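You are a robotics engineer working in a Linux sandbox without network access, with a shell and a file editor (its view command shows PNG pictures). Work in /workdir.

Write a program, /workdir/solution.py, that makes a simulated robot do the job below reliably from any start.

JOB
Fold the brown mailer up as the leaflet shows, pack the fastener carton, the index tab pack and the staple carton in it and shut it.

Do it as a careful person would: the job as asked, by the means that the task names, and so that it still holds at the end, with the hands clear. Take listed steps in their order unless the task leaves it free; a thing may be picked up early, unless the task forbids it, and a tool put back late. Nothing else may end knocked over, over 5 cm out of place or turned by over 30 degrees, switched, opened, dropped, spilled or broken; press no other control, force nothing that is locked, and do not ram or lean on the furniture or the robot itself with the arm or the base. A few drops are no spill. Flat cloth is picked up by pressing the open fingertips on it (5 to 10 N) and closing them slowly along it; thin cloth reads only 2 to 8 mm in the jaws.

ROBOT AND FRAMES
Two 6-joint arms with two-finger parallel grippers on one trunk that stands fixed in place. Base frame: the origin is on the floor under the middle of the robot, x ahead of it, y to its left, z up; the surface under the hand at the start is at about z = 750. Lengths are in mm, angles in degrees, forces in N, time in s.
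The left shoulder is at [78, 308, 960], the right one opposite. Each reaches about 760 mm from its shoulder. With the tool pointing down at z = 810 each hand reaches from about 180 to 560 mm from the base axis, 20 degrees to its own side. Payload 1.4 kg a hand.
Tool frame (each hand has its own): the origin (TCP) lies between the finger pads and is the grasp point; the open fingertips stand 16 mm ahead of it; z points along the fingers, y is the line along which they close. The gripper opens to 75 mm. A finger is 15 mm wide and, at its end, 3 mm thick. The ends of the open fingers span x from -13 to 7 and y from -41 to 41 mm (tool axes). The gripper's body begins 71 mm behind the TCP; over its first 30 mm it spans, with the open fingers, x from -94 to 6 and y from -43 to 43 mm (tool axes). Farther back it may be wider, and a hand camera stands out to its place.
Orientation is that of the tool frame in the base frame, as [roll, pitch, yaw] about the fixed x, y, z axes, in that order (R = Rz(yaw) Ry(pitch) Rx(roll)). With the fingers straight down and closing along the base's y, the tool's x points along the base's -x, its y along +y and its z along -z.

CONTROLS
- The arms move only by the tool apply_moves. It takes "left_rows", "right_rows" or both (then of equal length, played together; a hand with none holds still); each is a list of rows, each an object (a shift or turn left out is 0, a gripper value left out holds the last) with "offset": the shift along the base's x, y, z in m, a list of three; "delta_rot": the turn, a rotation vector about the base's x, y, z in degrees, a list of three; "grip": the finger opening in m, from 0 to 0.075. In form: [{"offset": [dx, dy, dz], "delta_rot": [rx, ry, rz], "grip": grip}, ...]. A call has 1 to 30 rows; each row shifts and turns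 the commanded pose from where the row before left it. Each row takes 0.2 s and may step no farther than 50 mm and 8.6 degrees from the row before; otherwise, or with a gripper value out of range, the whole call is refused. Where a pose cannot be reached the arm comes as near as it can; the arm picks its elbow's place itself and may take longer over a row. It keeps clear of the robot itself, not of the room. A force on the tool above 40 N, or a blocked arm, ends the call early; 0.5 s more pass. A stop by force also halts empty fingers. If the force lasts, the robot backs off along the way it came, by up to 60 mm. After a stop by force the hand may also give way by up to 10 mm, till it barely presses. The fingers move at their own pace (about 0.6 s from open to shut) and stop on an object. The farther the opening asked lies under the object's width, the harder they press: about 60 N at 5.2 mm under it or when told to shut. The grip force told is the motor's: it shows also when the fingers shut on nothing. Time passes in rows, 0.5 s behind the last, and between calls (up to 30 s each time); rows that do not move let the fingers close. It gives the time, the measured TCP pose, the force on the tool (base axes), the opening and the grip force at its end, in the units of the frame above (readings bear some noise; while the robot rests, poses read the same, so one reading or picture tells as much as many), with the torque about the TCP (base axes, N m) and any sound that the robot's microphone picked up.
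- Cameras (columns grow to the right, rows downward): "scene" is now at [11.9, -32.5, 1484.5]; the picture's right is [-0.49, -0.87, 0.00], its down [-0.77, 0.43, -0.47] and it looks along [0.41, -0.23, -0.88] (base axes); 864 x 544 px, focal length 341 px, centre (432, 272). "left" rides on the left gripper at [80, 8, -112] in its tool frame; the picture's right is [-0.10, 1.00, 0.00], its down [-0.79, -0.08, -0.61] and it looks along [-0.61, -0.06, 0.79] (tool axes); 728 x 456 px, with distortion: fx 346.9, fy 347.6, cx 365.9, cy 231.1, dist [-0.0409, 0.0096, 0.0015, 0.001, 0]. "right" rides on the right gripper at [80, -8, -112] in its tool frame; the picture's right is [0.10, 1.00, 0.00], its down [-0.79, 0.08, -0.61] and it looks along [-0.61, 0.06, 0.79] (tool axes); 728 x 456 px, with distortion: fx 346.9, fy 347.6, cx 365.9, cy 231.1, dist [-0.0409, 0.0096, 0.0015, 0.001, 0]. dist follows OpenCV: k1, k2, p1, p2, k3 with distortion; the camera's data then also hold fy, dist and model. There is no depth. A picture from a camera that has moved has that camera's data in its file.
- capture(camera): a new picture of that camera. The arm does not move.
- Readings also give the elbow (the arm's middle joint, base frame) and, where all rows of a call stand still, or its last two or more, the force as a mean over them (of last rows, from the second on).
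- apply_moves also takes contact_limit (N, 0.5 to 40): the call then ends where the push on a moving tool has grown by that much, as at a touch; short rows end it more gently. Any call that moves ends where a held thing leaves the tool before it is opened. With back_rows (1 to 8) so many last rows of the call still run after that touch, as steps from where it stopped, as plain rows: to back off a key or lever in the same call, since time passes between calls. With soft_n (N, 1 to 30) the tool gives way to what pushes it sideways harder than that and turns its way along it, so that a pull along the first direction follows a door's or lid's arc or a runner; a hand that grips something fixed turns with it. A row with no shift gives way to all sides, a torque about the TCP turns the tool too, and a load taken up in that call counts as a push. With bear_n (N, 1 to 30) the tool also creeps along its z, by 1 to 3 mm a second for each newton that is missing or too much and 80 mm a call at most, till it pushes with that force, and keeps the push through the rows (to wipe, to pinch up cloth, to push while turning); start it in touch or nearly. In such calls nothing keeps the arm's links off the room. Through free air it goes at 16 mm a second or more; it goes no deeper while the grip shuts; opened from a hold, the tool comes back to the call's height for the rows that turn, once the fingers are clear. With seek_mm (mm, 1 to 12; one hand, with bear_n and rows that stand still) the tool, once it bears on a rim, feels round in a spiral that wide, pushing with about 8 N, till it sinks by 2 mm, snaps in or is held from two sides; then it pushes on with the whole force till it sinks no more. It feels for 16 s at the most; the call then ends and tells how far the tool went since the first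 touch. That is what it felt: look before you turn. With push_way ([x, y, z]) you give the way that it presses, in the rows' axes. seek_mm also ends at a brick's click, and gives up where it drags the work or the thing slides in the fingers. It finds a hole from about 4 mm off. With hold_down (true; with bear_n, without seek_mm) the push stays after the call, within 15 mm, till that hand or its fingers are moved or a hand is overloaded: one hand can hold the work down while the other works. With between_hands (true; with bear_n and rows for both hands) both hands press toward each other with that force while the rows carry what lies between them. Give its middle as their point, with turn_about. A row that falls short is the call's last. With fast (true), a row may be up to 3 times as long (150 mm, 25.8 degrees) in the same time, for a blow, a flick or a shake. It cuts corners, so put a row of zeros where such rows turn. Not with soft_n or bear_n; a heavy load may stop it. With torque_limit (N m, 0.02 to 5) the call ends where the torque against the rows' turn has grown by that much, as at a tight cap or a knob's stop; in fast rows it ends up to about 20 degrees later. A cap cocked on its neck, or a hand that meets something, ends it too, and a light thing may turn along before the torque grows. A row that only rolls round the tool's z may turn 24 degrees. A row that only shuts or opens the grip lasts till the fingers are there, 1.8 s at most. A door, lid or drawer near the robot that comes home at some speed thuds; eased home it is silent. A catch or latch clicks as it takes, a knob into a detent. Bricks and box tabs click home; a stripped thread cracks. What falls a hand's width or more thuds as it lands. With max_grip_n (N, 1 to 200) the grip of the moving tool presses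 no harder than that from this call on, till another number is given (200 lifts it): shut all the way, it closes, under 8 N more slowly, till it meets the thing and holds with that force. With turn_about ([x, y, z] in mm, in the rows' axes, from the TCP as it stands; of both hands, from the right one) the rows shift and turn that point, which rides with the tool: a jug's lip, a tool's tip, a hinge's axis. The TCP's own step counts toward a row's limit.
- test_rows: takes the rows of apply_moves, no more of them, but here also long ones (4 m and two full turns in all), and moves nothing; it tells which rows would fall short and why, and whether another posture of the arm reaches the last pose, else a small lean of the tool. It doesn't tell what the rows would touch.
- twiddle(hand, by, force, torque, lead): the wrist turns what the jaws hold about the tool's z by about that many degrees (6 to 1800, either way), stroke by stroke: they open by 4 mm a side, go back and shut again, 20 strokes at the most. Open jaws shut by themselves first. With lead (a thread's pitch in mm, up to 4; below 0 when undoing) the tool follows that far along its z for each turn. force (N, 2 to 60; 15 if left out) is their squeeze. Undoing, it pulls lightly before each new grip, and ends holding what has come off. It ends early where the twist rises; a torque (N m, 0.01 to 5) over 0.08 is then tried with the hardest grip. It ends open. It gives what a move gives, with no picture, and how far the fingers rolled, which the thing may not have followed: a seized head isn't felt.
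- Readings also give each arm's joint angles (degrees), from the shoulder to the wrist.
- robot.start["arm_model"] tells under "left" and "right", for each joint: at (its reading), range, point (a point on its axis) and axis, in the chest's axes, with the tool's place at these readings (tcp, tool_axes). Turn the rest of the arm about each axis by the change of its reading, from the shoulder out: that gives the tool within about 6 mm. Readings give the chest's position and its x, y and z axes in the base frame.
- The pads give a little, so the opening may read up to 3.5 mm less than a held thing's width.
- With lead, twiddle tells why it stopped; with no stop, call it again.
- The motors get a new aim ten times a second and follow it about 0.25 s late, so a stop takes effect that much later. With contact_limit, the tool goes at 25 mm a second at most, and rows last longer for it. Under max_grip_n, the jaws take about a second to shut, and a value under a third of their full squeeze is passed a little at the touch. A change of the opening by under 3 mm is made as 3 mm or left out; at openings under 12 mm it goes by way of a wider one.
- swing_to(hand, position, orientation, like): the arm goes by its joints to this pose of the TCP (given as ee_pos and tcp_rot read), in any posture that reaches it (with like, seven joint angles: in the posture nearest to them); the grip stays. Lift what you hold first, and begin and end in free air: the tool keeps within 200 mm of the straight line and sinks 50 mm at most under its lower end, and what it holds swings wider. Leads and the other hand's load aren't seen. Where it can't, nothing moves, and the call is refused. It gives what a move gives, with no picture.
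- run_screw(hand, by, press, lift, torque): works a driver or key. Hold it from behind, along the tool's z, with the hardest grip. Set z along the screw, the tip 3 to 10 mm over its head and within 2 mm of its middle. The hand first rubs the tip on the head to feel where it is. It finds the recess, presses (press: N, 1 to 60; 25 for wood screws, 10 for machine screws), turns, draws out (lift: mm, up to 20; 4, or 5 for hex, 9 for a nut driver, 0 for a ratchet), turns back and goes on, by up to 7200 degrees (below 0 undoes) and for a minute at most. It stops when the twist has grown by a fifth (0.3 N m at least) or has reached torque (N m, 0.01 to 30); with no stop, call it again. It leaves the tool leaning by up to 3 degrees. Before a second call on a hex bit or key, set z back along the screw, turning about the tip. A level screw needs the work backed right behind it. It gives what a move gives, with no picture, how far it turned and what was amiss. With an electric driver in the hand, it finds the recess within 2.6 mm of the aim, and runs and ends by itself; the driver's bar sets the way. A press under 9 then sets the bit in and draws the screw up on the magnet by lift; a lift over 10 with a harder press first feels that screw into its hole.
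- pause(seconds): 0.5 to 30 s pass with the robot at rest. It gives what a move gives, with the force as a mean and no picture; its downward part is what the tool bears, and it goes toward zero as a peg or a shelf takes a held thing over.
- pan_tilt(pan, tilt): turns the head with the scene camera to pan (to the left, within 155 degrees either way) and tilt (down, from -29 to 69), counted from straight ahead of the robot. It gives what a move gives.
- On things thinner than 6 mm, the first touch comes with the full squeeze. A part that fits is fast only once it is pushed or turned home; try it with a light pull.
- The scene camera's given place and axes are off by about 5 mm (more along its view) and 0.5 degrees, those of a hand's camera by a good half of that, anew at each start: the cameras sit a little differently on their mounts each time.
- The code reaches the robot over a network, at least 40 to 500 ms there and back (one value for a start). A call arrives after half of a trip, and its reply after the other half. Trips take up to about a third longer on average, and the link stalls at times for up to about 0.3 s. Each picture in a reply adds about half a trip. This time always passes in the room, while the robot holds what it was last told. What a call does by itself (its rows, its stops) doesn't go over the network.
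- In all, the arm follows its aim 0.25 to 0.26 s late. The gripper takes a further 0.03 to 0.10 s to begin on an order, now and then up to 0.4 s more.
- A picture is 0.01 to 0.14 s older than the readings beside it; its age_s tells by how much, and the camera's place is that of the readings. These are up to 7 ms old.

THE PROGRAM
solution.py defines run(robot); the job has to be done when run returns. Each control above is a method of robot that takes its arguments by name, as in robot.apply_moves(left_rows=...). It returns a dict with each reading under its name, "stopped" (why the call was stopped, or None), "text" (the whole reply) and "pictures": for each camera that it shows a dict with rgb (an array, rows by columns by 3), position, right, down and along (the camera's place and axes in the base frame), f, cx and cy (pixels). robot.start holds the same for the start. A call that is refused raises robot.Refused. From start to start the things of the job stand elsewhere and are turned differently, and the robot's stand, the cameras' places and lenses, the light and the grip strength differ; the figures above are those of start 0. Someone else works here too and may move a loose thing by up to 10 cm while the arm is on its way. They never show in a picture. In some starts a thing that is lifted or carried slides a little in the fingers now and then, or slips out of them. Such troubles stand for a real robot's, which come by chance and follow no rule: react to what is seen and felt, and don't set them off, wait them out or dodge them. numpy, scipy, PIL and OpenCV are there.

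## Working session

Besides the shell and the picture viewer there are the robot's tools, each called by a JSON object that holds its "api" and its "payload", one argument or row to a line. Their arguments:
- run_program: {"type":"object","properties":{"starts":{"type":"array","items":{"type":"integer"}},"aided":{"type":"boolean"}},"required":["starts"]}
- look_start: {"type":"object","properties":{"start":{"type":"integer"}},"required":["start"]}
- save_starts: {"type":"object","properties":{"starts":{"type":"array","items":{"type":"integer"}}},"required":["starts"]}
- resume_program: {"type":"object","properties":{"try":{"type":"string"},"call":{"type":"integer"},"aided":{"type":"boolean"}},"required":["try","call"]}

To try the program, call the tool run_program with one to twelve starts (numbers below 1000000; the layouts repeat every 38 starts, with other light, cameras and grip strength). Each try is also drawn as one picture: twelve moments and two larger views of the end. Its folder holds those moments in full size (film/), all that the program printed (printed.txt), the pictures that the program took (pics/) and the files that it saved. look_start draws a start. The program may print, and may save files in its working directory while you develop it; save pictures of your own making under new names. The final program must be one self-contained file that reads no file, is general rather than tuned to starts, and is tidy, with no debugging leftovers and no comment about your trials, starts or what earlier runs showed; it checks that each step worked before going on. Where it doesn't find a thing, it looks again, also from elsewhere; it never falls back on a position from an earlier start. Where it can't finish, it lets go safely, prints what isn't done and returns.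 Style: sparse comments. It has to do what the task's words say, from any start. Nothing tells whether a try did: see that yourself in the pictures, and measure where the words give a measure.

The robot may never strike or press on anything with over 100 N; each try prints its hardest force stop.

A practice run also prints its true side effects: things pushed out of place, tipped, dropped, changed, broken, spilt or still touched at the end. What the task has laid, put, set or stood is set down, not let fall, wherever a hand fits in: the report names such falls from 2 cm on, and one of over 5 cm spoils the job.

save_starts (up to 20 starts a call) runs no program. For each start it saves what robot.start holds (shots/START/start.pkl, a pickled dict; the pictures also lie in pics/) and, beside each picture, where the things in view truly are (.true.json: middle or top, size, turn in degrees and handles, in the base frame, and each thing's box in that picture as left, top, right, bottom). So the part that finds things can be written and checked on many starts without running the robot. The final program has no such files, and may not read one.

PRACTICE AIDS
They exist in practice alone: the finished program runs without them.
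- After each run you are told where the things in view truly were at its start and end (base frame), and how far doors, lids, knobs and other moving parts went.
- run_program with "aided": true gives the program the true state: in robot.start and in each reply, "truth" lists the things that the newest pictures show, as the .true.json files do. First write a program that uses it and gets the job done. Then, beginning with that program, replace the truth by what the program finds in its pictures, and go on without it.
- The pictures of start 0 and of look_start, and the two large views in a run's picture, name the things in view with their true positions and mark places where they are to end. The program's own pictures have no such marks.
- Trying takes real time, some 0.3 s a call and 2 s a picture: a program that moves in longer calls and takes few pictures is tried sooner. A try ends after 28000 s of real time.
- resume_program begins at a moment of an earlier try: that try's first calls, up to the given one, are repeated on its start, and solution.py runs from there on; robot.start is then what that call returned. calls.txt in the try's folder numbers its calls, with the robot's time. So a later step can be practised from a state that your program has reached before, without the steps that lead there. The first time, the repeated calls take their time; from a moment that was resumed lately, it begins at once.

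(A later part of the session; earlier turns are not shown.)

```bash
cd /workdir; sed -n 400,800p src/e_job.py; cat dev/g; ls dev; ls runs | tail -30
```

```text
    def raise_back_wall(self):
        """Turns the back wall up by its right ear, grasp after grasp, and keeps hold of it."""
        name = 'right back ear'
        for _ in range(4):
            self.locate(('back', name))
            start = self.folds['back']
            spot = np.interp(start, (10, 35), (110, 117)), np.interp(start, (10, 35), (85, 95))
            p = self.spot(name, *spot)[0] + (0, 0, 25)
            lean = next((a for a in range(-14, 10, 2) if at_ease('right', self.to('right', p, (0, a, 90)).T)), 10)
            lean = max(lean, start - 52)
            self.pinch('right', name, *spot, astride(180 - lean + start), opening=30)
            goal = min(start + 46 - lean, 92)
            if goal > 88:
                break
            self.carry('right', name, self.M, press=2, back=min(goal, 80))
            self.rig.wait(SET_TIME)
            self.note('raised', 'scene')
            self.carry('right', name, self.M, press=0, back=.63 * self.folds['back'] - 5)
            self.let_go('right')
            self.park('right')
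        else:
            raise Trouble('the back wall does not come up')
        self.carry('right', name, self.M, press=2, back=60)
        self.carry('left', 'front', self.M, press=8, front=97)
        self.folds['front'] = 91
        self.let_go('left')
        self.park('left')
        self.carry('right', name, shifted(self.M, (20, 0, 0)), press=5, back=95)
        self.folds['back'] = 92
        self.press('right', 12)
        self.note('raised', 'scene')
        self.locate(('back', 'front'))

    def ease_back_wall(self):
        """Lets the back wall lean out a little, so that the side wall gets past the lid's wing."""
        arm = self.rig.arms['right']
        self.press('right', 6)
        self.folds['lid'] = -1.2
        for _ in range(5):
            self.locate(('back', 'front'))
            off = 88 - self.folds['back']
            if abs(off) < 1:
                return
            turn = self.M @ PANELS['back'].fold(np.clip(off, -4, 4)) @ inv(self.M)
            self.rig.move('right', To(turn @ arm.goal, push=arm.push, speed=20))

    def roll_side(self, s):
        """Stands an outer wall up, rolls the inner wall over the ears and squeezes its tabs into their slots."""
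        rig, hand, holder = self.rig, SIDE[s], SIDE[-s]
        outer, top, inner = (f'{hand} {part}' for part in ('outer', 'top', 'inner'))
        rig.arms[hand].point = TIP
        v = -2

        def finger(p, tu, tv, opening=0, push=(0, 0, 0), speed=50):
            """A stop for the tip of the finger that is nearer to the box's middle."""
            R = stance(-s * tu, tv, 90)
            return self.to(hand, p + (opening / 2 + 1.5) * R[:, 1] * np.sign(s * R[0, 1]), R, opening, push, speed)

        def on_wall(a, rolled, tu, tv, opening, force):
            T = placed({outer: a, top: rolled / 2, inner: rolled / 2}, inner)
            far = np.interp(a, (10, 70), (222, 205)) + np.interp(rolled, (90, 170), (0, 14))
            return finger(apply(T, (s * far, v, -1.5)), tu, tv, opening, force * T[:3, 2], 35)

        held, before = rig.here(holder), self.where(holder)
        edge = self.M @ frame((-s * 93, 0, 0))
        tilted = edge @ frame(R=ry(-s * 4.5)) @ inv(edge) @ held.T
        self.over(hand, finger(vec(s * 254, v, 0), 33, 10))
        rig.both({hand: [finger(vec(s * 254, v, 14), 33, 10, speed=90)], holder: [To(tilted, push=held.push / 2, speed=15)]})
        rig.settle(hand)
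        self.note('tilted', 'scene')
        rig.move(hand, finger(vec(s * 250, v, 4), 33, 10, speed=25), finger(vec(s * 222, v, 4), 33, 10, speed=25))
        rig.move(holder, To(held.T, push=held.push, speed=15))
        self.M = self.M @ frame((self.where(holder) - before) * (1, 1, 0))
        self.note('wedged', 'scene')
        rig.move(hand, *[on_wall(a, min(a, 12), np.interp(a, (0, 90), (33, 24)), np.interp(a, (0, 70), (10, 32)), 0, 1.2)
                         for a in np.linspace(8, 90, 8)])
        self.folds.update({outer: 90, top: 6, inner: 6})
        self.note('upright', 'scene')
        for part in (((30, 24, 0), (45, 24, 20)), ((60, 23, 55), (75, 22, 62)), ((90, 20, 62), (110, 16, 56)), ((130, 8, 46),)):
            rig.move(hand, *[on_wall(90, rolled, tu, 34, opening, np.interp(rolled, (30, 50, 130, 160), (4, 3.3, 3, 0))) for rolled, tu, opening in part])
            self.folds.update({top: part[-1][0] / 2, inner: part[-1][0] / 2})
            self.note('rolled', 'scene')
        rig.move(hand, finger(vec(s * 56, v, 30), 3, 34, 40, (0, 0, -3), 30), finger(vec(s * 57, v, 12), 0, 34, 38, (0, 0, -2), 30))
        self.note('deep', 'scene')
        clicks = rig.clicks
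        rig.move(hand, *[finger(vec(s * (95 - opening - 1.5), v, 12), 0, 34, opening) for opening in (34, 30, 26, 22, 18, 14, 10)])
        self.note('closed', 'scene')
        T = rig.arms[hand].goal
        rig.move(hand, *[To(T, 0)] * 6)
        self.note('squeezed', 'scene')
        rig.move(hand, *[To(T, 18)] * 3)
        u = self.where(hand)[0]
        rig.move(hand, self.to(hand, (u, 16, 20), (0, 42, 90), speed=30), self.to(hand, (u, 16, 8), (0, 42, 90), push=(0, 0, -3), speed=20))
        rig.arms[hand].point = PALM
        self.press(hand, 14)
        self.note(f'pressed {rig.clicks - clicks}', 'scene')
        self.press(hand, 0)
        rig.arms[hand].point = TIP
        self.folds.update({top: 90, inner: 90})

    def take_wall(self, s):
        """Grips the double wall that the fingers already straddle."""
        rig, hand = self.rig, SIDE[s]
        stop = self.to(hand, (s * 89, 4, 24), (0, 37, 90), speed=30)
        rig.move(hand, stop)
        rig.move(hand, *[To(stop.T, 0)] * 5)
        self.note('wall', 'scene')

    def find_goods(self, name):
        for pan in (-15, 15, 40):
            self.rig.take(self.rig.call('pan_tilt', pan=pan, tilt=60))
            C = find_carton(self.rig.look('scene'), name, TABLE + BOARD, (430, 100), 420)
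            if C is not None:
                break
        if pan != -15:
            self.rig.take(self.rig.call('pan_tilt', pan=-15, tilt=60))
        if C is None:
            raise Trouble(f'the {name} is nowhere to be seen')
        return C

    def pick(self, name):
        """Takes a carton across its width with the left hand."""
        rig, arm = self.rig, self.rig.arms['left']
        width = GOODS[name][0][1]
        arm.point = TIP

        def grasp(C):
            for side in range(0, 17, 2):
                for turn in (0, 180, 8, 188, 16, 196):
                    G = C @ frame(R=rz(turn))
                    R = stance(CARTON_LEAN, side * np.sign(G[0, 1]), 0)
                    T = G @ frame(vec(-4, 0, 2.5 + sind(side) * (width / 2 + 9)) - R @ TIP, R)
                    q = inverse('left', shifted(T, (0, 0, 20)))
                    if slack(q) > 8 and q[2] > 40:
                        return T
            raise Trouble(f'the {name} is out of reach')

        C = None
        for _ in range(6):
            if C is None:
                self.park('left')
                C = self.find_goods(name)
            T = grasp(C)
            T = frame(T[:3, 3], rz(max(-85 - inverse('left', T)[5], 0)) @ T[:3, :3])
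            rig.swing({'left': (self.aloft('left', T @ frame((18, 0, -100)), 90), 75)})
            before, C = C, find_carton(rig.look('left'), name, TABLE + BOARD, C[:2, 3], 150)
            self.note(f'carton {before[:3, 3]} {yaw_of(before):.1f}' + ('' if C is None else f' {C[:3, 3]} {yaw_of(C):.1f}'), 'left')
            if C is None or gap(before, C)[0] > 25:
                continue
            T = grasp(C)
            above = To(shifted(T, (0, 0, 26)), width + 18)
            rig.move('left', above)
            rig.settle('left')
            seen = find_carton(rig.look('left'), name, TABLE + BOARD, C[:2, 3], 150)
            self.note('hover ' + ('' if seen is None else f' {seen[:3, 3]} {yaw_of(seen):.1f}'), 'left')
            if seen is None or abs(apply(inv(C), seen[:3, 3])[1]) < 7:
                rig.move('left', To(T, speed=40), To(shifted(T, (0, 0, -BOARD - 2)), speed=18))
                sunk = apply(T, TIP)[2] - apply(arm.pose, TIP)[2]
                self.note(f'sunk {sunk:.1f}')
                if sunk > -5:
                    T = shifted(T, (0, 0, 2.5 - sunk))
                    rig.move('left', To(T, speed=20))
                    rig.squeeze = 12
                    rig.move('left', *[To(T, 0, speed=300)] * 7)
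                    self.note(f'gripped {arm.opening:.1f}', 'left')
                    if abs(arm.opening - width) < 5:
                        rig.move('left', To(shifted(T, (0, 0, 15)), speed=40),
                                 To(self.aloft('left', shifted(T, (-15, max(150 - T[1, 3], 0), 0)), 45)))
                        return
                    rig.move('left', *[To(T, width + 18, speed=300)] * 4)
            rig.move('left', above)
            self.rise('left')
        raise Trouble(f'the {name} does not get into the hand')

    def pack(self, name, level):
        rig, arm = self.rig, self.rig.arms['left']
        width = GOODS[name][0][1]
        self.pick(name)
        self.locate()
        T = self.to('left', (-4, 2, level + 3), (CARTON_LEAN, 3, 0)).T
        above = shifted(T, (0, 0, 105 - level))
        gate = [To(shifted(above, self.M[:3, :3] @ vec(*d))) for d in ((-290, -10, -30), (-190, -25, 0), (-90, -20, 0))]
        rig.move('left', *gate, To(above, speed=90))
        rig.settle('left')
        self.note(f'over {arm.opening:.1f}', 'left')
        rig.move('left', To(shifted(T, (0, 0, 12)), speed=70))
        rig.settle('left')
        rig.move('left', To(T, speed=20), To(T, push=(0, 0, -3), speed=20))
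        self.note('down', 'scene')
        rig.move('left', To(T, speed=20), *[To(T, width + 8, speed=300)] * 4, To(shifted(T, (0, 0, 25)), speed=50))
        rig.squeeze = 200
        rig.move('left', To(above))
        self.note('packed', 'left')
        rig.move('left', *gate[::-1])
        self.park('left')

    def gate(self, s):
        """A pose beside the box's front corner, from which a hand gets to the front wall clear of the lid."""
        R = rx(-90) @ astride(90 + s * HOLD_LEAN, -s)
        return self.M @ frame(vec(s * 150, -80, 105) - R @ MIDDLE, R)

    def leave_box(self, s):
        self.let_go(SIDE[s])
        self.rig.move(SIDE[s], To(self.gate(s)))
        self.park(SIDE[s])

    def hold_box(self, s, place):
        """Takes the box by its front wall and sets it at a place."""
        hand = SIDE[s]
        self.rig.swing({hand: (self.gate(s), 30)})
        self.pinch(hand, 'front', s * 52, -102, astride(90 + s * HOLD_LEAN, -s), opening=30)
        self.carry(hand, 'front', place, press=2)
        self.press(hand, 10)
        self.locate(('lid',))

    def crease_wing(self, s, lean, d, depth):
        """Takes one finger round the wing's hinge and squeezes the wing against the lid."""
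        rig, hand = self.rig, SIDE[s]
        rig.arms[hand].point = MIDDLE
        L = placed(self.folds, 'lid')
        R = L[:3, :3] @ astride(-90 - s * lean, s)

        def at(a, radius, opening, speed=45):
            p = vec(s * (82 + radius * cosd(a)), 126.6 + d, CARD / 2 + radius * sind(a) - opening / 2)
            return self.to(hand, apply(L, p), R, opening, speed=speed)

        def squeezing(a):
            radius = np.interp(a, (60, 110, 163), (46, 41, depth / cosd(17)))
            return at(a, radius, radius * sind(a) + np.interp(a, (100, 163), (7, 2.7)) if a > 90 else 50)

        away = shifted(at(-22, 46, 50).T, self.M[:3, :3] @ vec(s * 45, 0, 15))
        rig.swing({hand: (away, 50)})
        rig.move(hand, at(-22, 46, 50, 70))
        rig.settle(hand)
        self.note('behind', 'scene')
        rig.move(hand, *[squeezing(a) for a in np.linspace(-10, 90, 8)])
        self.note('half', 'scene')
        rig.move(hand, *[squeezing(a) for a in np.linspace(100, 163, 7)])
        rig.wait(SET_TIME)
        self.note('squeezed', 'scene')
        rig.move(hand, *[squeezing(a) for a in np.linspace(155, 75, 7)], at(40, 100, 50, 90))
        self.folds[hand + ' wing'] = 97
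        self.park(hand)
        self.note('wing', 'scene')

    def crease_flap(self):
        rig = self.rig
        rig.arms['left'].point = MIDDLE

        def at(a, u, opening, speed=50):
            T = placed({**self.folds, 'flap': a, 'lid': np.interp(a, (80, 116), (self.folds['lid'], -12))}, 'flap')
            return self.to('left', apply(T, (u, 268, CARD / 2)), T[:3, :3] @ astride(0, -1), opening, speed=speed)

        rig.swing({'left': (at(0, -135, 44).T, 44)})
        rig.move('left', at(0, -56, 44, 70))
        rig.settle('left')
        rig.move('left', *[at(0, -56, g) for g in (20, 10, 0, 0, 0, 0)])
        self.note('pinched', 'scene')
        rig.move('left', *[at(a, -56, 0, 40) for a in np.linspace(0, 116, 13)[1:]])
        rig.wait(SET_TIME)
        self.note('bent', 'scene')
        rig.move('left', *[at(a, -56, 0, 40) for a in np.linspace(116, 68, 6)[1:]], *[at(68, -56, 24)] * 3, at(68, -150, 24, 80))
        self.folds['flap'] = 68
        self.note('flap', 'scene')

    def backstop(self):
        """The right hand's way to the back wall, which its shut fingers back up."""
        self.rig.arms['right'].point = TIP
        return [self.to('right', p, (-36, lean, 90), 0, speed=speed) for p, lean, speed in
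                (((120, 72, 105), 12, 90), ((55, 74, 60), 6, 90), ((30, 70, 28), 2, 60), ((30, 61, 28), 2, 20))]

    def shut_lid(self):
        """Squeezes the corner of lid and tuck flap, brings the flap in behind the front wall and presses the lid down."""
        rig, turn = self.rig, self.M[:3, :3]
        rig.arms['left'].point = vec(5, 0, 16)
        first, rest = self.folds['lid'], self.folds['flap']

        def on(name, lid, flap, along):
            return apply(placed({**self.folds, 'lid': lid, 'flap': flap}, name), (0, 237.8 + along, 0))

        def onward(a):
            return vec(0, -cosd(a), -sind(a))

        def between(rear, front, push):
            span = rear - front
            R = rx(np.degrees(np.arctan2(span[2], span[1]))) @ stance(54, 0, 0)
            return self.to('left', (rear + front) / 2, R, np.linalg.norm(span), push, 35)

        def folding(flap, force):
            front = on('flap', first, flap, np.interp(flap, (60, 100), (53, 46)))
            return between(front - 70 * onward(first - 15), front, force * onward(first + flap + 15))

        def corner(lid):
            push = np.interp(lid, (25, 50), (4.5, 3)) * onward(lid + 104) + np.interp(lid, (10, 25), (2.2, 1.6)) * onward(lid + 14)
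            return between(on('lid', lid, 114, -30), on('flap', lid, 114, 45), push)

        def closing(lid, span, slope):
            rear = on('lid', lid, 0, -30)
            return between(rear, rear + span * onward(slope), 2.6 * onward(lid))

        above = folding(rest - 20, 0)
        rig.swing({'left': (shifted(above.T, turn @ vec(-100, 0, 10)), 70)})
        rig.move('left', above)
        rig.settle('left')
        self.note('above', 'scene')
        rig.move('left', folding(rest, 0), *[folding(a, 2.8) for a in np.linspace(rest + 10, 110, 5)])
        self.note('pushed', 'scene')
        added, backstop = 0, None
        for lid in np.arange(65, first, -6)[::-1]:
            if lid > 30 and not backstop:
                backstop = self.backstop()
                rig.swing({'right': (backstop[0].T, 0)})
                rig.move('right', *backstop[1:3])
                rig.settle('right')
                rig.move('right', backstop[3])
            added = rig.follow('left', corner(lid), turn @ onward(lid + 14), added)
            self.note(f'lid {lid} {added:.1f}', 'scene')
        rig.move('left', closing(66, 45, 38), closing(69, 45, 24), closing(74, 60, 20))
        self.note('tucked', 'scene')
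        rig.move('left', *[closing(a, 60, 20) for a in (82, 90)])
        self.note('down', 'scene')
        self.press('left', 5)
        self.note('pressed', 'scene')
        self.press('left', 0)
        self.rise('left', height=130)
        rig.move('right', *backstop[2::-1])
        self.park(*HANDS)
        self.note('shut', 'scene')

    def mark(self, name):
        pass

    def fold_sides(self):
        walls = ('back', 'front', 'right back ear', 'right front ear')
        self.roll_side(-1)
        self.take_wall(-1)
        self.let_go('right')
        self.park('right')
        self.folds['right back ear'] = 95
        self.locate(walls)
        self.carry('left', 'left outer', flat(392, -102, SIDE_YAW))
        self.press('left', 8)
        self.locate(walls)
        self.mark('left')
        self.roll_side(1)
        self.take_wall(1)
        self.let_go('left', 20)
        self.park('left')
        self.carry('right', 'right outer', PACK_PLACE)
        self.let_go('right', 20)
        self.park('right')
        self.locate(('lid',))

    def pack_goods(self):
        level = CARD
        for name, (size, _) in GOODS.items():
            self.pack(name, level)
            level += size[2]

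    def crease_lid(self):
        self.locate(('lid',))
        self.hold_box(-1, flat(395, -105, -108))
        self.crease_wing(1, 60, 60, 36)
        self.leave_box(-1)
        self.locate(('lid',), ('right wing',))
        self.mark('wing1')
        self.hold_box(1, flat(412, -125, -83))
        self.crease_flap()
        self.crease_wing(-1, 76, 47, 33)
        self.locate(('lid', 'flap'), ('left wing',))
        self.carry('right', 'front', flat(395, -105, -82))
        self.leave_box(1)
        self.locate(('lid', 'flap'))

    STEPS = ('place_blank', 'crease_front_wall', 'crease_ears', 'raise_back_wall', 'ease_back_wall', 'fold_sides', 'pack_goods',
             'crease_lid', 'shut_lid')

    def work(self, first=0):
        if not first:
            self.park(*HANDS)
        for step in self.STEPS[first:]:
            getattr(self, step)()
            self.mark(step)


WORK_YAW = -52
EAR_YAW = -85
SIDE_YAW = -93
CARTON_LEAN = 32
PACK_PLACE = flat(374, -130, -70)
HOLD_LEAN = 38
#!/bin/bash
# g RUNPREFIX START from to : lines of a run's log between two call numbers
awk -v a=$3 -v b=$4 '{n=0; if ($1 ~ /^#/) n=substr($1,2)+0; else if ($1=="!!") n=$2+0; if (n>=a && n<=b) print}' /workdir/runs/$1_start$2/out.txt | sed -E 's/ (F|B|lfe|rfe|lbe|rbe|lo|ro|lt|rt|li|ri)=(89|90)\.[0-9]//g; s/; the commanded pose is now the measured one//; s/  +/ /g' | cut -c1-${W:-230}
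D.pkl
__pycache__
blank.py
bot.py
c1.py
c2.py
c3.py
c4.py
c5.py
calres.py
f1.py
f2.py
f3.py
f4.py
f5.py
f6.py
f7.py
f8.py
f9.py
f_drag.py
fake.py
g
g1.py
g2.py
g3.py
g4.py
g5.py
g6.py
g7.py
g8.py
geo.py
grip.py
kin.py
lib.py
m0.jpg
m12.jpg
m24.jpg
m36.jpg
o
o2
opt.py
plan1.py
poses.pkl
probe.pkl
probe1.py
probe2.pkl
probe3.py
probe4.py
probeb.pkl
probeb2.pkl
show.py
spheres.pkl
stiff.pkl
stiff.py
t1.py
t2.py
t3.py
t4.py
tab.py
tops.py
v.png
v1.py
v2.png
v2.py
views.pkl
vis.py
041_start38
042_start38
043_start38
044_start38
045_start38
046_start38
047_start38
048_start38
049_start38
050_start38
051_start38
052_start38
053_start38
054_start38
055_start38
056_start38
057_start38
058_start39
058_start40
059_start40
060_start41
060_start43
060_start44
060_start45
060_start46
060_start47
060_start48
060_start49
060_start50
060_start51
```

```bash
cd /workdir; W=200 dev/g 060 50 0 260 | grep -v '^ *!! .*heard' | cut -c1-190
```

```text
#23 54s survey [4, 4] 0.50 [ 428.3 -169.1] -93.5: M=417,-171,751 -93 t0 
#24 54s leaflet 756.0: M=417,-171,751 -93 t0 
#24 54s drag [(-130, 35, 2.7), (205, -30, 2.7)] 55: M=417,-171,751 -93 t0 
#27 67s short [array([-10.1, -8.7, 0. ]), array([12.4, -6. , 0. ])]: M=386,-215,751 -63 t0 L[-64.6 -86.8 2.5]o0 R[233.5 64.2 1.9]o0
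#28 68s short [array([-4.6, -4.8, 0. ]), array([11.1, -5.5, 0. ])]: M=384,-216,751 -62 t0 L[-60.3 -92.1 2.4]o0 R[233.9 65.5 1.8]o0
#29 69s short [array([-0. , -1.9, 0. ]), array([10.4, -5. , 0. ])]: M=383,-217,752 -61 t0 L[-57.2 -96.4 2.4]o0 R[234.4 66.3 1.9]o0
#30 70s short [array([ 3.9, 1.1, -0. ]), array([ 8.9, -4.6, 0. ])]: M=382,-218,751 -61 t0 L[ -54. -100.2 2.7]o0 R[234.6 67.7 1.7]o0
#31 71s short [array([7.8, 4.9, 0. ]), array([ 1.9, -3.2, 0. ])]: M=383,-221,751 -60 t0 L[ -49.9 -103.8 2.6]o0 R[235.6 74.9 1.8]o0
#32 72s short [array([7.9, 5.4, 0. ]), array([ 1.2, -2.8, 0. ])]: M=383,-221,752 -59 t0 L[ -49.4 -103.9 2.5]o0 R[236. 75.6 1.8]o0
#33 73s short [array([7.5, 5.3, 0. ]), array([ 0.8, -2.7, 0. ])]: M=383,-221,752 -59 t0 L[ -49.5 -103.5 2.5]o0 R[236.1 76. 1.9]o0
#34 74s short [array([6.8, 4.7, 0. ]), array([ 0.8, -2.4, 0. ])]: M=383,-221,752 -59 t0 L[ -50.1 -102.9 2.3]o0 R[236.4 76. 1.8]o0
#40 85s dragged [ 394.7 -219.1] -59.3: M=383,-221,752 -59 t0 
#40 85s drag [(-115, 85, 2.7), (205, -30, 2.7)] 106: M=383,-221,752 -59 t0 
#43 95s short [array([-12.5, -7.8, 0. ]), array([12.2, 0.9, 0. ])]: M=381,-224,751 -58 t0 L[-117.5 72.2 2.3]o0 R[209.4 -27. 1.8]o0
#44 96s short [array([-11.4, -7.6, 0. ]), array([11.7, 0.8, 0. ])]: M=381,-224,751 -58 t0 L[-117.9 71.1 2.2]o0 R[209.5 -26.5 1.9]o0
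#45 97s short [array([-5.7, -3. , 0. ]), array([7. , 1.7, 0. ])]: M=380,-228,752 -56 t0 L[-116.9 63.8 2.1]o0 R[212.7 -22.9 1.9]o0
#46 98s short [array([-0.3, 0.6, 0. ]), array([4.2, 2.5, 0. ])]: M=379,-230,751 -55 t0 L[-116.5 57.4 2.5]o0 R[214.8 -20.9 2.1]o0
#47 99s short [array([3.3, 2.1, 0. ]), array([2.7, 2.4, 0. ])]: M=378,-232,751 -54 t0 L[-117.1 53.5 2.3]o0 R[215.4 -19.5 2. ]o0
#52 108s dragged [ 389. -229.5] -54.4: M=377,-232,752 -54 t0 
#74 166s survey [4, 4] 0.70 [ 389.1 -230.7] -54.4: M=377,-232,752 -54 t0 
== checkpoint place_blank at call 74
#76 176s hold left: M=377,-232,752 -54 t0 L[-31.8 83.7 -12.3]o0
#83 186s loaded -0.3: M=378,-232,752 -54 t0 L[-32.3 78.4 -12.4]o0 R[ 55.8 -126.5 -0.9]o40
#86 192s peeled 1.2 [148. -2.]: M=387,-226,785 -54 t35 F=9.1 B=34.9 lo=4.3 ro=3.8 L[-32.2 78.9 -12.3]o0 R[ 58.2 -87. 112.8]o40
#88 198s likeliest [176. 3.]: M=378,-232,758 -54 t6 B=6.5 L[-31.4 83.6 -12.4]o0 R[ 52.2 -136.6 9.3]o40
#89 198s let go: M=378,-232,758 -54 t6 B=6.5 L[-31.4 83.6 -12.4]o0 R[ 52.2 -136.6 9.3]o40
#93 208s pinned: M=379,-233,753 -54 t1 F=14.5 B=7.8 L[-45.4 36.4 -11.1]o0 R[ 57.5 -114.7 2.3]o40
#96 222s flat front: M=379,-233,751 -54 t0 F=154.1 B=7.8 lfe=-55.0 rfe=-49.4 L[-45.2 36.7 -11.8]o0 R[ 57. -15.3 24.1]o40
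#100 226s set front: M=379,-233,751 -54 t0 B=7.8 lfe=-29.6 rfe=-26.5 L[-45.3 36.3 -11.6]o0 R[ 57.8 -68.5 89.6]o40
== checkpoint crease_front_wall at call 101
#103 234s located [ 391.2 -232.3] -53.9 base=7.6(0/1) back=7.5(0/0) left front ear=-30.7(6/11) right front ear=-26.9(30/31) front=91.6(81/84) [361 406]: M=380,-233,760 -54 t9 B=8.5 lfe=-29.6
#105 242s hold right: M=379,-233,751 -54 t0 B=8.9 rfe=-26.5 R[45.9 25. 1. ]o0
#111 254s wedged: M=379,-233,751 -54 t0 B=8.9 rfe=-26.5 L[-143.3 103.3 -1.4]o0 R[45.5 25.3 1. ]o0
#114 265s flat left back ear: M=379,-233,751 -54 t0 B=6.7 rfe=-26.5 lbe=157.2 L[-49.7 105.2 24.4]o0 R[45.4 25.3 1. ]o0
#118 269s set left back ear: M=379,-233,751 -54 t0 B=7.3 rfe=-26.5 lbe=93.5 L[-98. 97.5 104.2]o0 R[45.4 25.4 1. ]o0
#121 277s located [ 391. -232.2] -53.9 base=7.2(3/3) back=7.3(0/0) front=91.1(78/84) [395 440]: M=379,-233,760 -54 t8 B=8.3 lfe=-29.6 rfe=-26.5 
#126 286s pinched front: M=381,-231,760 -54 t8 B=8.4 lfe=-29.6 rfe=-26.5 lbe=93.5 R[ 29.9 -51.5 60.1]o2
#130 291s located [ 386.1 -231.7] -84.1 back=7.9(1/1) front=89.8(60/86) [362 471]: M=374,-233,751 -84 t0 F=91.6 B=9.1 lfe=-29.6 rfe=-26.5 lbe=93.3 R[ 33.8 -60.3 42.7]o2
#135 312s flat left front ear: M=374,-233,751 -84 t0 B=9.1 lfe=161.4 rfe=-26.5 lbe=93.3 L[-51. -38.8 42. ]o0 R[ 33.7 -60.2 42.7]o2
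#139 315s set left front ear: M=374,-233,751 -84 t0 B=9.1 lfe=96.0 rfe=-26.5 lbe=93.3 L[-99.2 -16.2 101.8]o0 R[ 33.7 -60.2 42.7]o2
#143 324s located [ 386.7 -231.9] -84.3 base=8.1(1/1) back=7.9(2/2) front=90.6(82/87) [407 472]: M=375,-233,760 -84 t9 B=9.4 lfe=96.0 rfe=-26.5 
#147 335s pinched front: M=377,-232,760 -84 t8 B=9.3 lfe=96.0 rfe=-26.5 lbe=93.3 L[-48.1 -49.2 62.3]o3
#151 339s located [ 385.5 -229.7] -92.4 back=8.7(0/2) front=89.0(68/87) [309 470]: M=373,-230,751 -92 t0 F=91.7 B=9.7 lfe=95.9 rfe=-26.5 lbe=93.3 L[-48.8 -58.5 43.4]o3
#156 358s flat right front ear: M=373,-230,752 -92 t0 F=92.1 B=9.7 lfe=95.9 rfe=165.8 lbe=93.3 L[-48.8 -57.9 43.3]o3 R[ 54.9 -39.1 38.5]o0
#160 362s set right front ear: M=373,-230,752 -92 t0 F=92.2 B=9.7 lfe=95.9 rfe=98.5 lbe=93.3 L[-48.8 -58. 43.3]o3 R[105.2 -15. 99. ]o0
#166 373s wedged: M=373,-230,752 -92 t0 F=92.3 B=9.7 lfe=95.9 rfe=98.5 lbe=93.3 L[-48.8 -57.7 43.3]o3 R[147.5 102. 0.4]o0
#169 385s flat right back ear: M=374,-229,751 -92 t0 F=92.3 B=7.3 lfe=95.9 rfe=98.5 lbe=93.3 rbe=163.5 L[-49.1 -57.4 43.3]o3 R[54.9 97. 18.5]o0
#173 389s set right back ear: M=374,-229,752 -92 t0 F=92.4 B=7.4 lfe=95.9 rfe=98.5 lbe=93.3 rbe=97.2 L[-49.1 -57.3 43.3]o3 R[102.8 99.3 97.1]o0
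== checkpoint crease_ears at call 174
#175 392s located [ 386.3 -228.1] -92.1 back=6.3(12/16) right back ear=96.5(36/40) [333 535]: M=374,-229,752 -92 t0 F=92.4 B=7.4 lfe=95.9 rfe=98.5 lbe=93.3 rbe=97.2 L[-47.7 -57.8 43.3]o3
#178 399s pinched right back ear: M=374,-230,751 -92 t0 F=92.4 B=7.2 lfe=95.9 rfe=98.5 lbe=93.3 rbe=96.8 L[-47.7 -57.8 43.2]o3 R[88.9 82.4 22. ]o2
#181 411s raised: M=372,-230,752 -93 t0 F=92.4 B=61.2 lfe=95.9 rfe=98.5 lbe=93.3 rbe=96.5 L[-47.7 -58.4 43.3]o3 R[91.8 53.4 36.3]o2
#186 419s located [ 385.6 -228.9] -92.7 back=27.2(11/15) right back ear=96.9(29/44) [333 545]: M=373,-230,751 -92 t0 F=92.4 B=28.4 lfe=95.9 rfe=98.5 lbe=93.3 rbe=97.0 L[-48.1 -57.7 43.3]o3
#192 430s pinched right back ear: M=373,-230,752 -92 t0 F=92.4 B=28.3 lfe=95.9 rfe=98.4 lbe=93.3 rbe=96.7 L[-48.1 -57.7 43.3]o3 R[87.9 78.6 40.8]o2
#195 442s raised: M=373,-230,752 -93 t0 F=92.4 B=81.3 lfe=95.9 rfe=98.4 lbe=93.3 rbe=97.1 L[-48.1 -57.8 43.3]o3 R[89.2 38.9 43.5]o2
#200 450s located [ 386.5 -228.4] -92.4 back=38.6(18/50) right back ear=96.8(37/44) [346 612]: M=374,-230,752 -92 t0 F=92.3 B=39.7 lfe=95.9 rfe=98.4 lbe=93.3 rbe=97.0 L[-48. -57.8 43.5]o3
#206 460s pinched right back ear: M=374,-229,752 -92 t0 F=92.4 B=35.6 lfe=95.9 rfe=98.4 lbe=93.2 rbe=97.6 L[-48.2 -57.8 43.4]o3 R[88. 69.7 47.9]o2
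#214 476s raised: M=391,-233,751 -90 t0 F=91.6 B=92.4 lfe=95.9 rfe=98.4 lbe=93.2 rbe=100.0 R[88.2 24.1 36.1]o2
#215 476s located [ 403.3 -231.5] -89.9 back=92.2(33/53) front=89.8(81/99) [341 589]: M=391,-233,751 -90 t0 F=91.6 B=92.4 lfe=95.9 rfe=98.4 lbe=93.2 rbe=100.0 R[86. 23.5 36.1]o2
== checkpoint raise_back_wall at call 215
#217 478s located [ 403.3 -231.6] -89.9 back=93.0(33/53) front=90.0(81/99) [333 589]: M=391,-233,751 -90 t0 F=91.6 B=92.4 lfe=95.9 rfe=98.4 lbe=93.2 rbe=100.0 R[86.5 25.1 37.3]o2
#219 479s located [ 403.4 -231.7] -89.9 back=88.7(24/53) front=88.8(86/99) [342 601]: M=391,-233,752 -90 t0 F=91.6 B=87.8 lfe=95.9 rfe=98.4 lbe=93.2 rbe=100.0 R[86.7 29.2 40.5]o2
== checkpoint ease_back_wall at call 219
#225 488s tilted: M=390,-233,759 -90 t5 F=91.6 B=87.5 rfe=98.4 rbe=99.6 ro=4.6 L[-255. -3.1 12.5]o0 R[89.2 28.8 41.5]o2
#228 492s wedged: M=389,-234,752 -89 t0 F=91.6 B=88.0 rfe=98.4 rbe=99.8 lo=5.5 lt=3.0 li=2.7 L[-230.8 2.4 -1.3]o0 R[86.7 29.2 39.9]o2
#231 500s upright: M=386,-237,751 -87 t0 B=88.2 rfe=98.4 lbe=93.2 rbe=102.2 lt=6.3 li=5.6 L[-85.8 0.6 116.5]o0 R[86.9 29.7 39.7]o2
#233 501s rolled: M=383,-239,751 -85 t0 B=88.3 lfe=95.8 rfe=98.4 lbe=93.2 rbe=104.0 lt=25.9 li=13.9 L[-69.2 -5.5 103.6]o20 R[87. 29.7 39.6]o2
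#235 503s rolled: M=381,-241,751 -83 t0 B=88.3 lfe=95.8 rfe=98.3 lbe=93.4 rbe=106.0 lt=52.3 li=12.6 L[-78. -0.9 77.8]o62 R[87.1 29.8 39.5]o2
#237 505s rolled: M=383,-241,751 -85 t0 lfe=95.8 rfe=98.3 lbe=93.3 rbe=105.0 lo=83.5 lt=80.8 li=16.4 L[-81.2 1.2 63.3]o56 R[88.3 30. 39.5]o2
#239 506s rolled: M=383,-241,751 -85 t0 lfe=95.6 rfe=98.3 lbe=93.2 rbe=105.0 lo=87.9 li=40.0 lw=-2.2 L[-75.6 2.2 45.7]o46 R[88.3 30. 39.5]o2
#241 508s deep: M=383,-241,751 -85 t0 rfe=98.3 rbe=105.0 lt=97.8 li=57.1 L[-71.4 -0.1 14.5]o37 R[88.2 30.1 39.6]o2
#243 510s closed: M=384,-242,751 -85 t0 rfe=98.3 rbe=104.6 lt=70.3 li=109.5 L[-82.8 0.3 14.5]o10 R[88.8 30.4 39.4]o2
#245 512s squeezed: M=387,-240,751 -87 t0 rfe=98.3 rbe=103.2 lt=70.9 li=109.2 L[-84.6 4.1 14.7]o9 R[88.3 30.5 39.4]o2
#249 518s pressed 2: M=387,-240,751 -87 t0 rfe=98.3 rbe=103.3 L[-87.8 -45. 75.8]o18 R[88.4 30.6 39.2]o2
#253 523s wall: M=388,-238,752 -87 t0 rfe=98.3 rbe=102.7 li=91.7 L[-85.5 5.5 19.7]o9 R[87.6 30.9 39.6]o2
#257 531s located [ 398.1 -232.3] -88.6 back=88.9(5/46) front=89.5(72/99) right back ear=97.7(19/35) right front ear=99.2(22/25) [280 549]: M=384,-234,753 -88 t1 rfe=98.3 rbe=97.1 L[-89.5 8.
#260 535s located [ 383.3 -105. ] -94.0 back=88.6(29/60) front=89.8(87/99) right back ear=97.8(14/29) right front ear=99.1(20/26) [305 501]: M=370,-104,752 -94 t1 rfe=98.3 rbe=97.0 L[-92.4 8
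== checkpoint left at call 260
== checkpoint fold_sides at call 302
== checkpoint pack_goods at call 402
== checkpoint wing1 at call 431
== checkpoint crease_lid at call 474
== checkpoint shut_lid at call 518
```

```bash
cd /workdir; W=200 dev/g 060 50 261 600 | grep -v '^ *!! .*heard' | grep -v checkpoint | cut -c1-200; tail -3 runs/060_start50/out.txt | cut -c1-300
```

```text
#265 541s tilted: M=370,-103,760 -94 t5 L[-94.9 9.5 15.8]o9 R[255.2 -1.7 13.2]o0
#268 545s wedged: M=372,-99,752 -93 t1 ro=6.8 rt=3.5 ri=3.1 L[-92.4 8.5 15.8]o9 R[231.7 -1.1 2.5]o0
#271 553s upright: M=372,-99,752 -94 t1 rfe=98.3 rbe=97.0 rt=6.7 ri=5.4 L[-92.6 8.6 15.7]o9 R[ 87.3 -4. 110.5]o0
#273 554s rolled: M=371,-98,752 -94 t0 rfe=98.3 rbe=97.1 rt=32.0 ri=13.6 L[-92.7 8.6 15.6]o9 R[72.9 -5.4 98.7]o20
#275 556s rolled: M=372,-98,752 -94 t0 rfe=98.3 rbe=97.1 rt=61.0 ri=12.6 L[-92.7 8.6 15.6]o9 R[78.5 -3.7 74.7]o62
#277 558s rolled: M=372,-98,752 -94 t0 rbe=97.0 ro=85.8 ri=20.5 L[-92.7 8.7 15.6]o9 R[76.8 -2.6 53.7]o57
#279 559s rolled: M=372,-98,752 -94 t0 rbe=94.3 ro=86.8 rt=81.7 ri=46.5 L[-92.6 8.7 15.5]o9 R[75.4 -0.9 45.5]o46
#281 561s deep: M=372,-99,752 -94 t0 rt=97.8 ri=57.7 L[-92.5 8.7 15.5]o9 R[75.2 -5. 9.8]o38
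 !! 282 stopped in row 7 (right hand): the held thing left the tool
#284 564s closed: M=372,-98,752 -94 t0 rt=73.0 ri=107.2 L[-92.9 9. 15.2]o9 R[88.3 -5.1 10.5]o10
#286 566s squeezed: M=372,-98,752 -94 t0 rt=73.1 ri=107.1 L[-92.6 8.8 15.1]o9 R[88.5 -5. 10.6]o8
#290 572s pressed 2: M=372,-99,751 -94 t0 L[-92.5 9. 14.8]o9 R[ 90.2 -46.5 74.3]o19
#294 577s wall: M=372,-99,752 -94 t0 L[-92.5 8.8 15. ]o9 R[87.7 6.1 27.8]o9
#302 595s located [ 372.1 -124. ] -70.7 lid=0.2(2/2) [380 521]: M=361,-125,751 -70 t0 
#308 603s carton [353.2 188.5 758. ] 85.3 [349.7 195.6 758. ] 85.7: M=361,-125,751 -70 t0 
#314 608s hover [352.1 194.8 758. ] 85.8: M=361,-125,751 -70 t0 L[-313.1 84.9 36. ]o60
#315 610s sunk 5.6: M=361,-125,751 -70 t0 L[-311. 88.3 4.9]o60
#318 614s gripped 41.4: M=361,-125,751 -70 t0 L[-311.3 86.3 9. ]o41
#320 616s located [ 372.1 -123.9] -70.7 [380 521]: M=361,-125,751 -70 t0 L[-315.2 74.3 44.8]o41
#325 624s over 41.4: M=361,-125,751 -70 t0 L[ -4.6 3.6 106.1]o41
#331 630s down: M=361,-125,751 -70 t0 L[-2.6 2.8 7.6]o41
#334 635s packed: M=361,-125,751 -70 t0 L[ 0.6 5.1 109.1]o50
#342 651s carton [438.2 187.9 758. ] 87.1 [435.4 195.7 758. ] 89.0: M=361,-125,751 -70 t0 
#348 656s hover [437.3 195.5 758. ] 89.2: M=361,-125,751 -70 t0 L[-284.5 165.8 36. ]o63
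#349 658s sunk 5.5: M=361,-125,751 -70 t0 L[-282.3 168.9 5. ]o63
#352 663s gripped 44.1: M=361,-125,751 -70 t0 L[-282.9 166.7 9.5]o44
#354 664s located [ 372.1 -124.2] -70.7 [367 521]: M=361,-125,751 -70 t0 L[-288.9 154.2 46.8]o44
#359 672s over 44.1: M=361,-125,751 -70 t0 L[ -2.4 1.3 107.8]o44
#365 679s down: M=361,-125,751 -70 t0 L[-2.7 2.5 24.3]o44
#368 683s packed: M=361,-125,751 -70 t0 L[ 2.5 6. 115.1]o53
#376 699s carton [522.6 187.9 758. ] 87.6 [522.5 194.8 758. ] 91.4: M=361,-125,751 -70 t0 
#382 704s hover [522. 193.2 758. ] 91.8: M=361,-125,751 -70 t0 
#383 706s sunk 5.0: M=361,-125,751 -70 t0 
#386 710s gripped 37.2: M=361,-125,751 -70 t0 
#388 712s located [ 372.3 -124.6] -70.3 [352 522]: M=361,-125,751 -70 t0 
#391 719s over 37.2: M=361,-125,751 -70 t0 L[ -3.8 2.2 107.6]o37
#397 726s down: M=361,-125,751 -70 t0 L[-3.2 2.6 42.2]o37
#400 729s packed: M=361,-125,751 -70 t0 L[ 5.3 4.2 119.7]o46
#403 738s located [ 372. -124.] -70.7 lid=0.2(2/2) [361 521]: M=361,-125,751 -70 t0 
#409 751s pinched front: M=359,-126,751 -70 t0 L[-53.3 -58. 44.7]o3
#412 755s located [ 393.4 -107.1] -106.8 lid=1.3(0/2) [204 520]: M=382,-106,751 -107 t0 L[-56.9 -58.5 42.4]o3
#418 765s behind: M=382,-106,751 -107 t0 L[-57. -58.5 42.3]o3 R[125. 101.4 131.5]o50
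#420 769s half: M=379,-106,752 -108 t0 L=10.8 rw=13.8 L[-57.4 -59.2 42.1]o3 R[ 94.5 64.2 133.2]o49
#423 780s squeezed: M=379,-106,752 -108 t0 L=8.6 rw=8.9 L[-57.6 -59.3 42.1]o3 R[ 49.8 65.4 130.6]o13
#426 788s wing: M=376,-107,751 -110 t0 L[-57.5 -60.6 42.5]o3
#431 800s located [ 385.8 -107.1] -109.8 lid=1.7(2/3) right wing=1.4(21/35) [305 524]: M=376,-107,751 -110 t0 
#438 815s pinched front: M=377,-107,751 -110 t0 R[ 51.2 -55.8 45.4]o3
#441 818s located [ 411.2 -124.9] -84.4 lid=1.3(3/3) [223 501]: M=400,-126,751 -84 t0 lt=88.1 rt=88.4 R[ 55.9 -57.9 43.9]o3
#448 832s pinched: M=400,-126,751 -84 t0 rt=88.4 R[ 56. -57.8 43.9]o3
#451 847s bent: M=401,-127,751 -84 t0 B=86.8 lt=88.1 rt=88.4 L=-6.3 T=112.0 L[-52.6 51.1 169.8]o2 R[ 55.7 -57.5 43.7]o3
#453 852s flap: M=400,-126,751 -84 t0 lt=88.1 rt=88.4 R[ 55.8 -57.5 43.7]o3
#459 860s behind: M=400,-126,751 -84 t0 lt=88.1 rt=88.4 L[-126.1 101.9 115.4]o50 R[ 55.9 -57.4 43.7]o3
#461 864s half: M=400,-126,751 -84 t0 lt=88.1 rt=88.4 L=4.3 L[-85.2 46.2 115.8]o50 R[ 56. -57.4 43.7]o3
#464 876s squeezed: M=400,-127,751 -84 t0 lt=88.1 rt=88.4 lw=160.8 L[-52.2 55.6 112.9]o13 R[ 56.2 -57.2 43.7]o3
#467 884s wing: M=400,-127,751 -84 t0 lt=88.1 rt=88.4 R[ 56.2 -57.3 43.7]o3
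#468 884s located [ 412.5 -125.7] -84.3 lid=1.7(10/12) flap=59.1(74/82) left wing=91.9(35/40) [264 549]: M=400,-127,751 -84 t0 lt=88.1 rt=88.4 R[ 55.3 -58.6 43.7]o3
#474 897s located [ 397.8 -102.4] -82.3 lid=0.8(12/15) flap=60.4(75/82) [324 520]: M=387,-104,751 -82 t0 rt=88.3 T=62.8 
#477 907s above: M=387,-104,751 -82 t0 lt=88.0 rt=88.3 lw=92.9 T=62.8 
#479 910s pushed: M=387,-104,751 -82 t0 lt=88.0 rt=88.3 L=3.5 lw=92.9 T=107.3 L[ 0.9 53.4 160.3]o70
#481 912s lid 5.0 -0.6: M=387,-104,751 -82 t0 lt=88.0 rt=88.3 L=9.5 lw=92.9 T=119.3 L[ -1.9 26.2 145. ]o45
#483 913s lid 11.0 -0.9: M=387,-103,751 -82 t0 lt=88.0 rt=88.3 L=12.4 lw=92.9 T=121.0 L[ -3.4 21.5 142.6]o45
#485 914s lid 17.0 -1.0: M=387,-103,751 -81 t0 lt=88.0 rt=88.3 L=12.2 lw=92.9 T=124.0 L[ -4.5 20.7 141. ]o45
#487 915s lid 23.0 -0.7: M=387,-103,751 -81 t0 lt=88.0 rt=88.3 L=13.3 lw=92.9 T=126.7 L[ -5. 19.2 139. ]o45
#489 916s lid 29.0 -0.3: M=387,-103,751 -81 t0 lt=88.0 rt=88.3 L=16.7 lw=92.9 T=127.9 L[ -5.1 15.1 136. ]o45
#497 928s lid 35.0 0.1: M=386,-96,751 -77 t0 lt=88.0 rt=88.3 L=22.8 lw=92.8 rw=7.3 T=129.6 L[ -9.2 8.3 129. ]o45 R[30. 66.4 45.6]o0
#499 929s lid 41.0 0.6: M=386,-96,751 -77 t0 lt=88.0 rt=88.3 L=25.5 lw=92.8 rw=2.6 T=131.7 L[ -8.5 5.5 125. ]o45 R[29.8 66.5 45.5]o0
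#501 930s lid 47.0 1.1: M=384,-95,751 -75 t0 lt=88.0 rt=88.3 L=31.1 lw=92.8 rw=-1.9 T=133.0 L[ -8.4 -1.3 118.8]o45 R[26.8 67. 44.6]o0
#503 932s lid 53.0 1.3: M=384,-95,751 -75 t0 lt=88.0 rt=88.3 L=42.1 lw=92.8 T=130.4 L[ -7.1 -10.6 107.6]o45 R[18.8 67. 40.1]o0
#505 933s lid 59.0 1.5: M=384,-95,751 -75 t0 L=49.0 lw=92.8 rw=-3.1 T=129.8 L[ -6.7 -15.3 99.6]o45 R[18.4 67.4 40. ]o0
#507 934s lid 65.0 1.6: M=384,-95,751 -75 t0 lt=88.0 L=55.8 lw=92.8 rw=-7.8 T=129.3 L[ -6.1 -18.4 91. ]o45 R[18.4 67.2 39.8]o0
#509 936s tucked: M=380,-99,751 -76 t0 lt=88.0 ri=88.1 L=56.8 lw=92.8 rw=-7.9 T=101.4 L[ 2. -35.8 94.3]o60 R[18.7 66.8 39.1]o0
#511 938s down: M=380,-99,751 -76 t0 rt=93.2 ri=86.2 L=81.4 lw=92.8 rw=-22.4 T=73.9 L[ 1.2 -44.3 67.8]o60 R[18.7 66.6 38.9]o0
#513 939s pressed: M=380,-99,751 -76 t0 rt=93.5 ri=85.9 L=82.8 lw=92.8 rw=-23.0 T=71.6 L[ 1.1 -44.7 65.3]o60 R[18.7 66.5 38.8]o0
#518 949s shut: M=420,-74,751 -104 t0 rt=93.5 ri=85.9 L=47.5 rw=-6.3 T=78.8 
#513 939s pressed: M=380,-99,751 -76 t0 rt=93.5 ri=85.9 L=82.8 lw=92.8 rw=-23.0 T=71.6  L[  1.1 -44.7  65.3]o60 R[18.7 66.5 38.8]o0
#518 949s shut: M=420,-74,751 -104 t0 rt=93.5 ri=85.9 L=47.5 rw=-6.3 T=78.8 
== checkpoint shut_lid at call 518
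```

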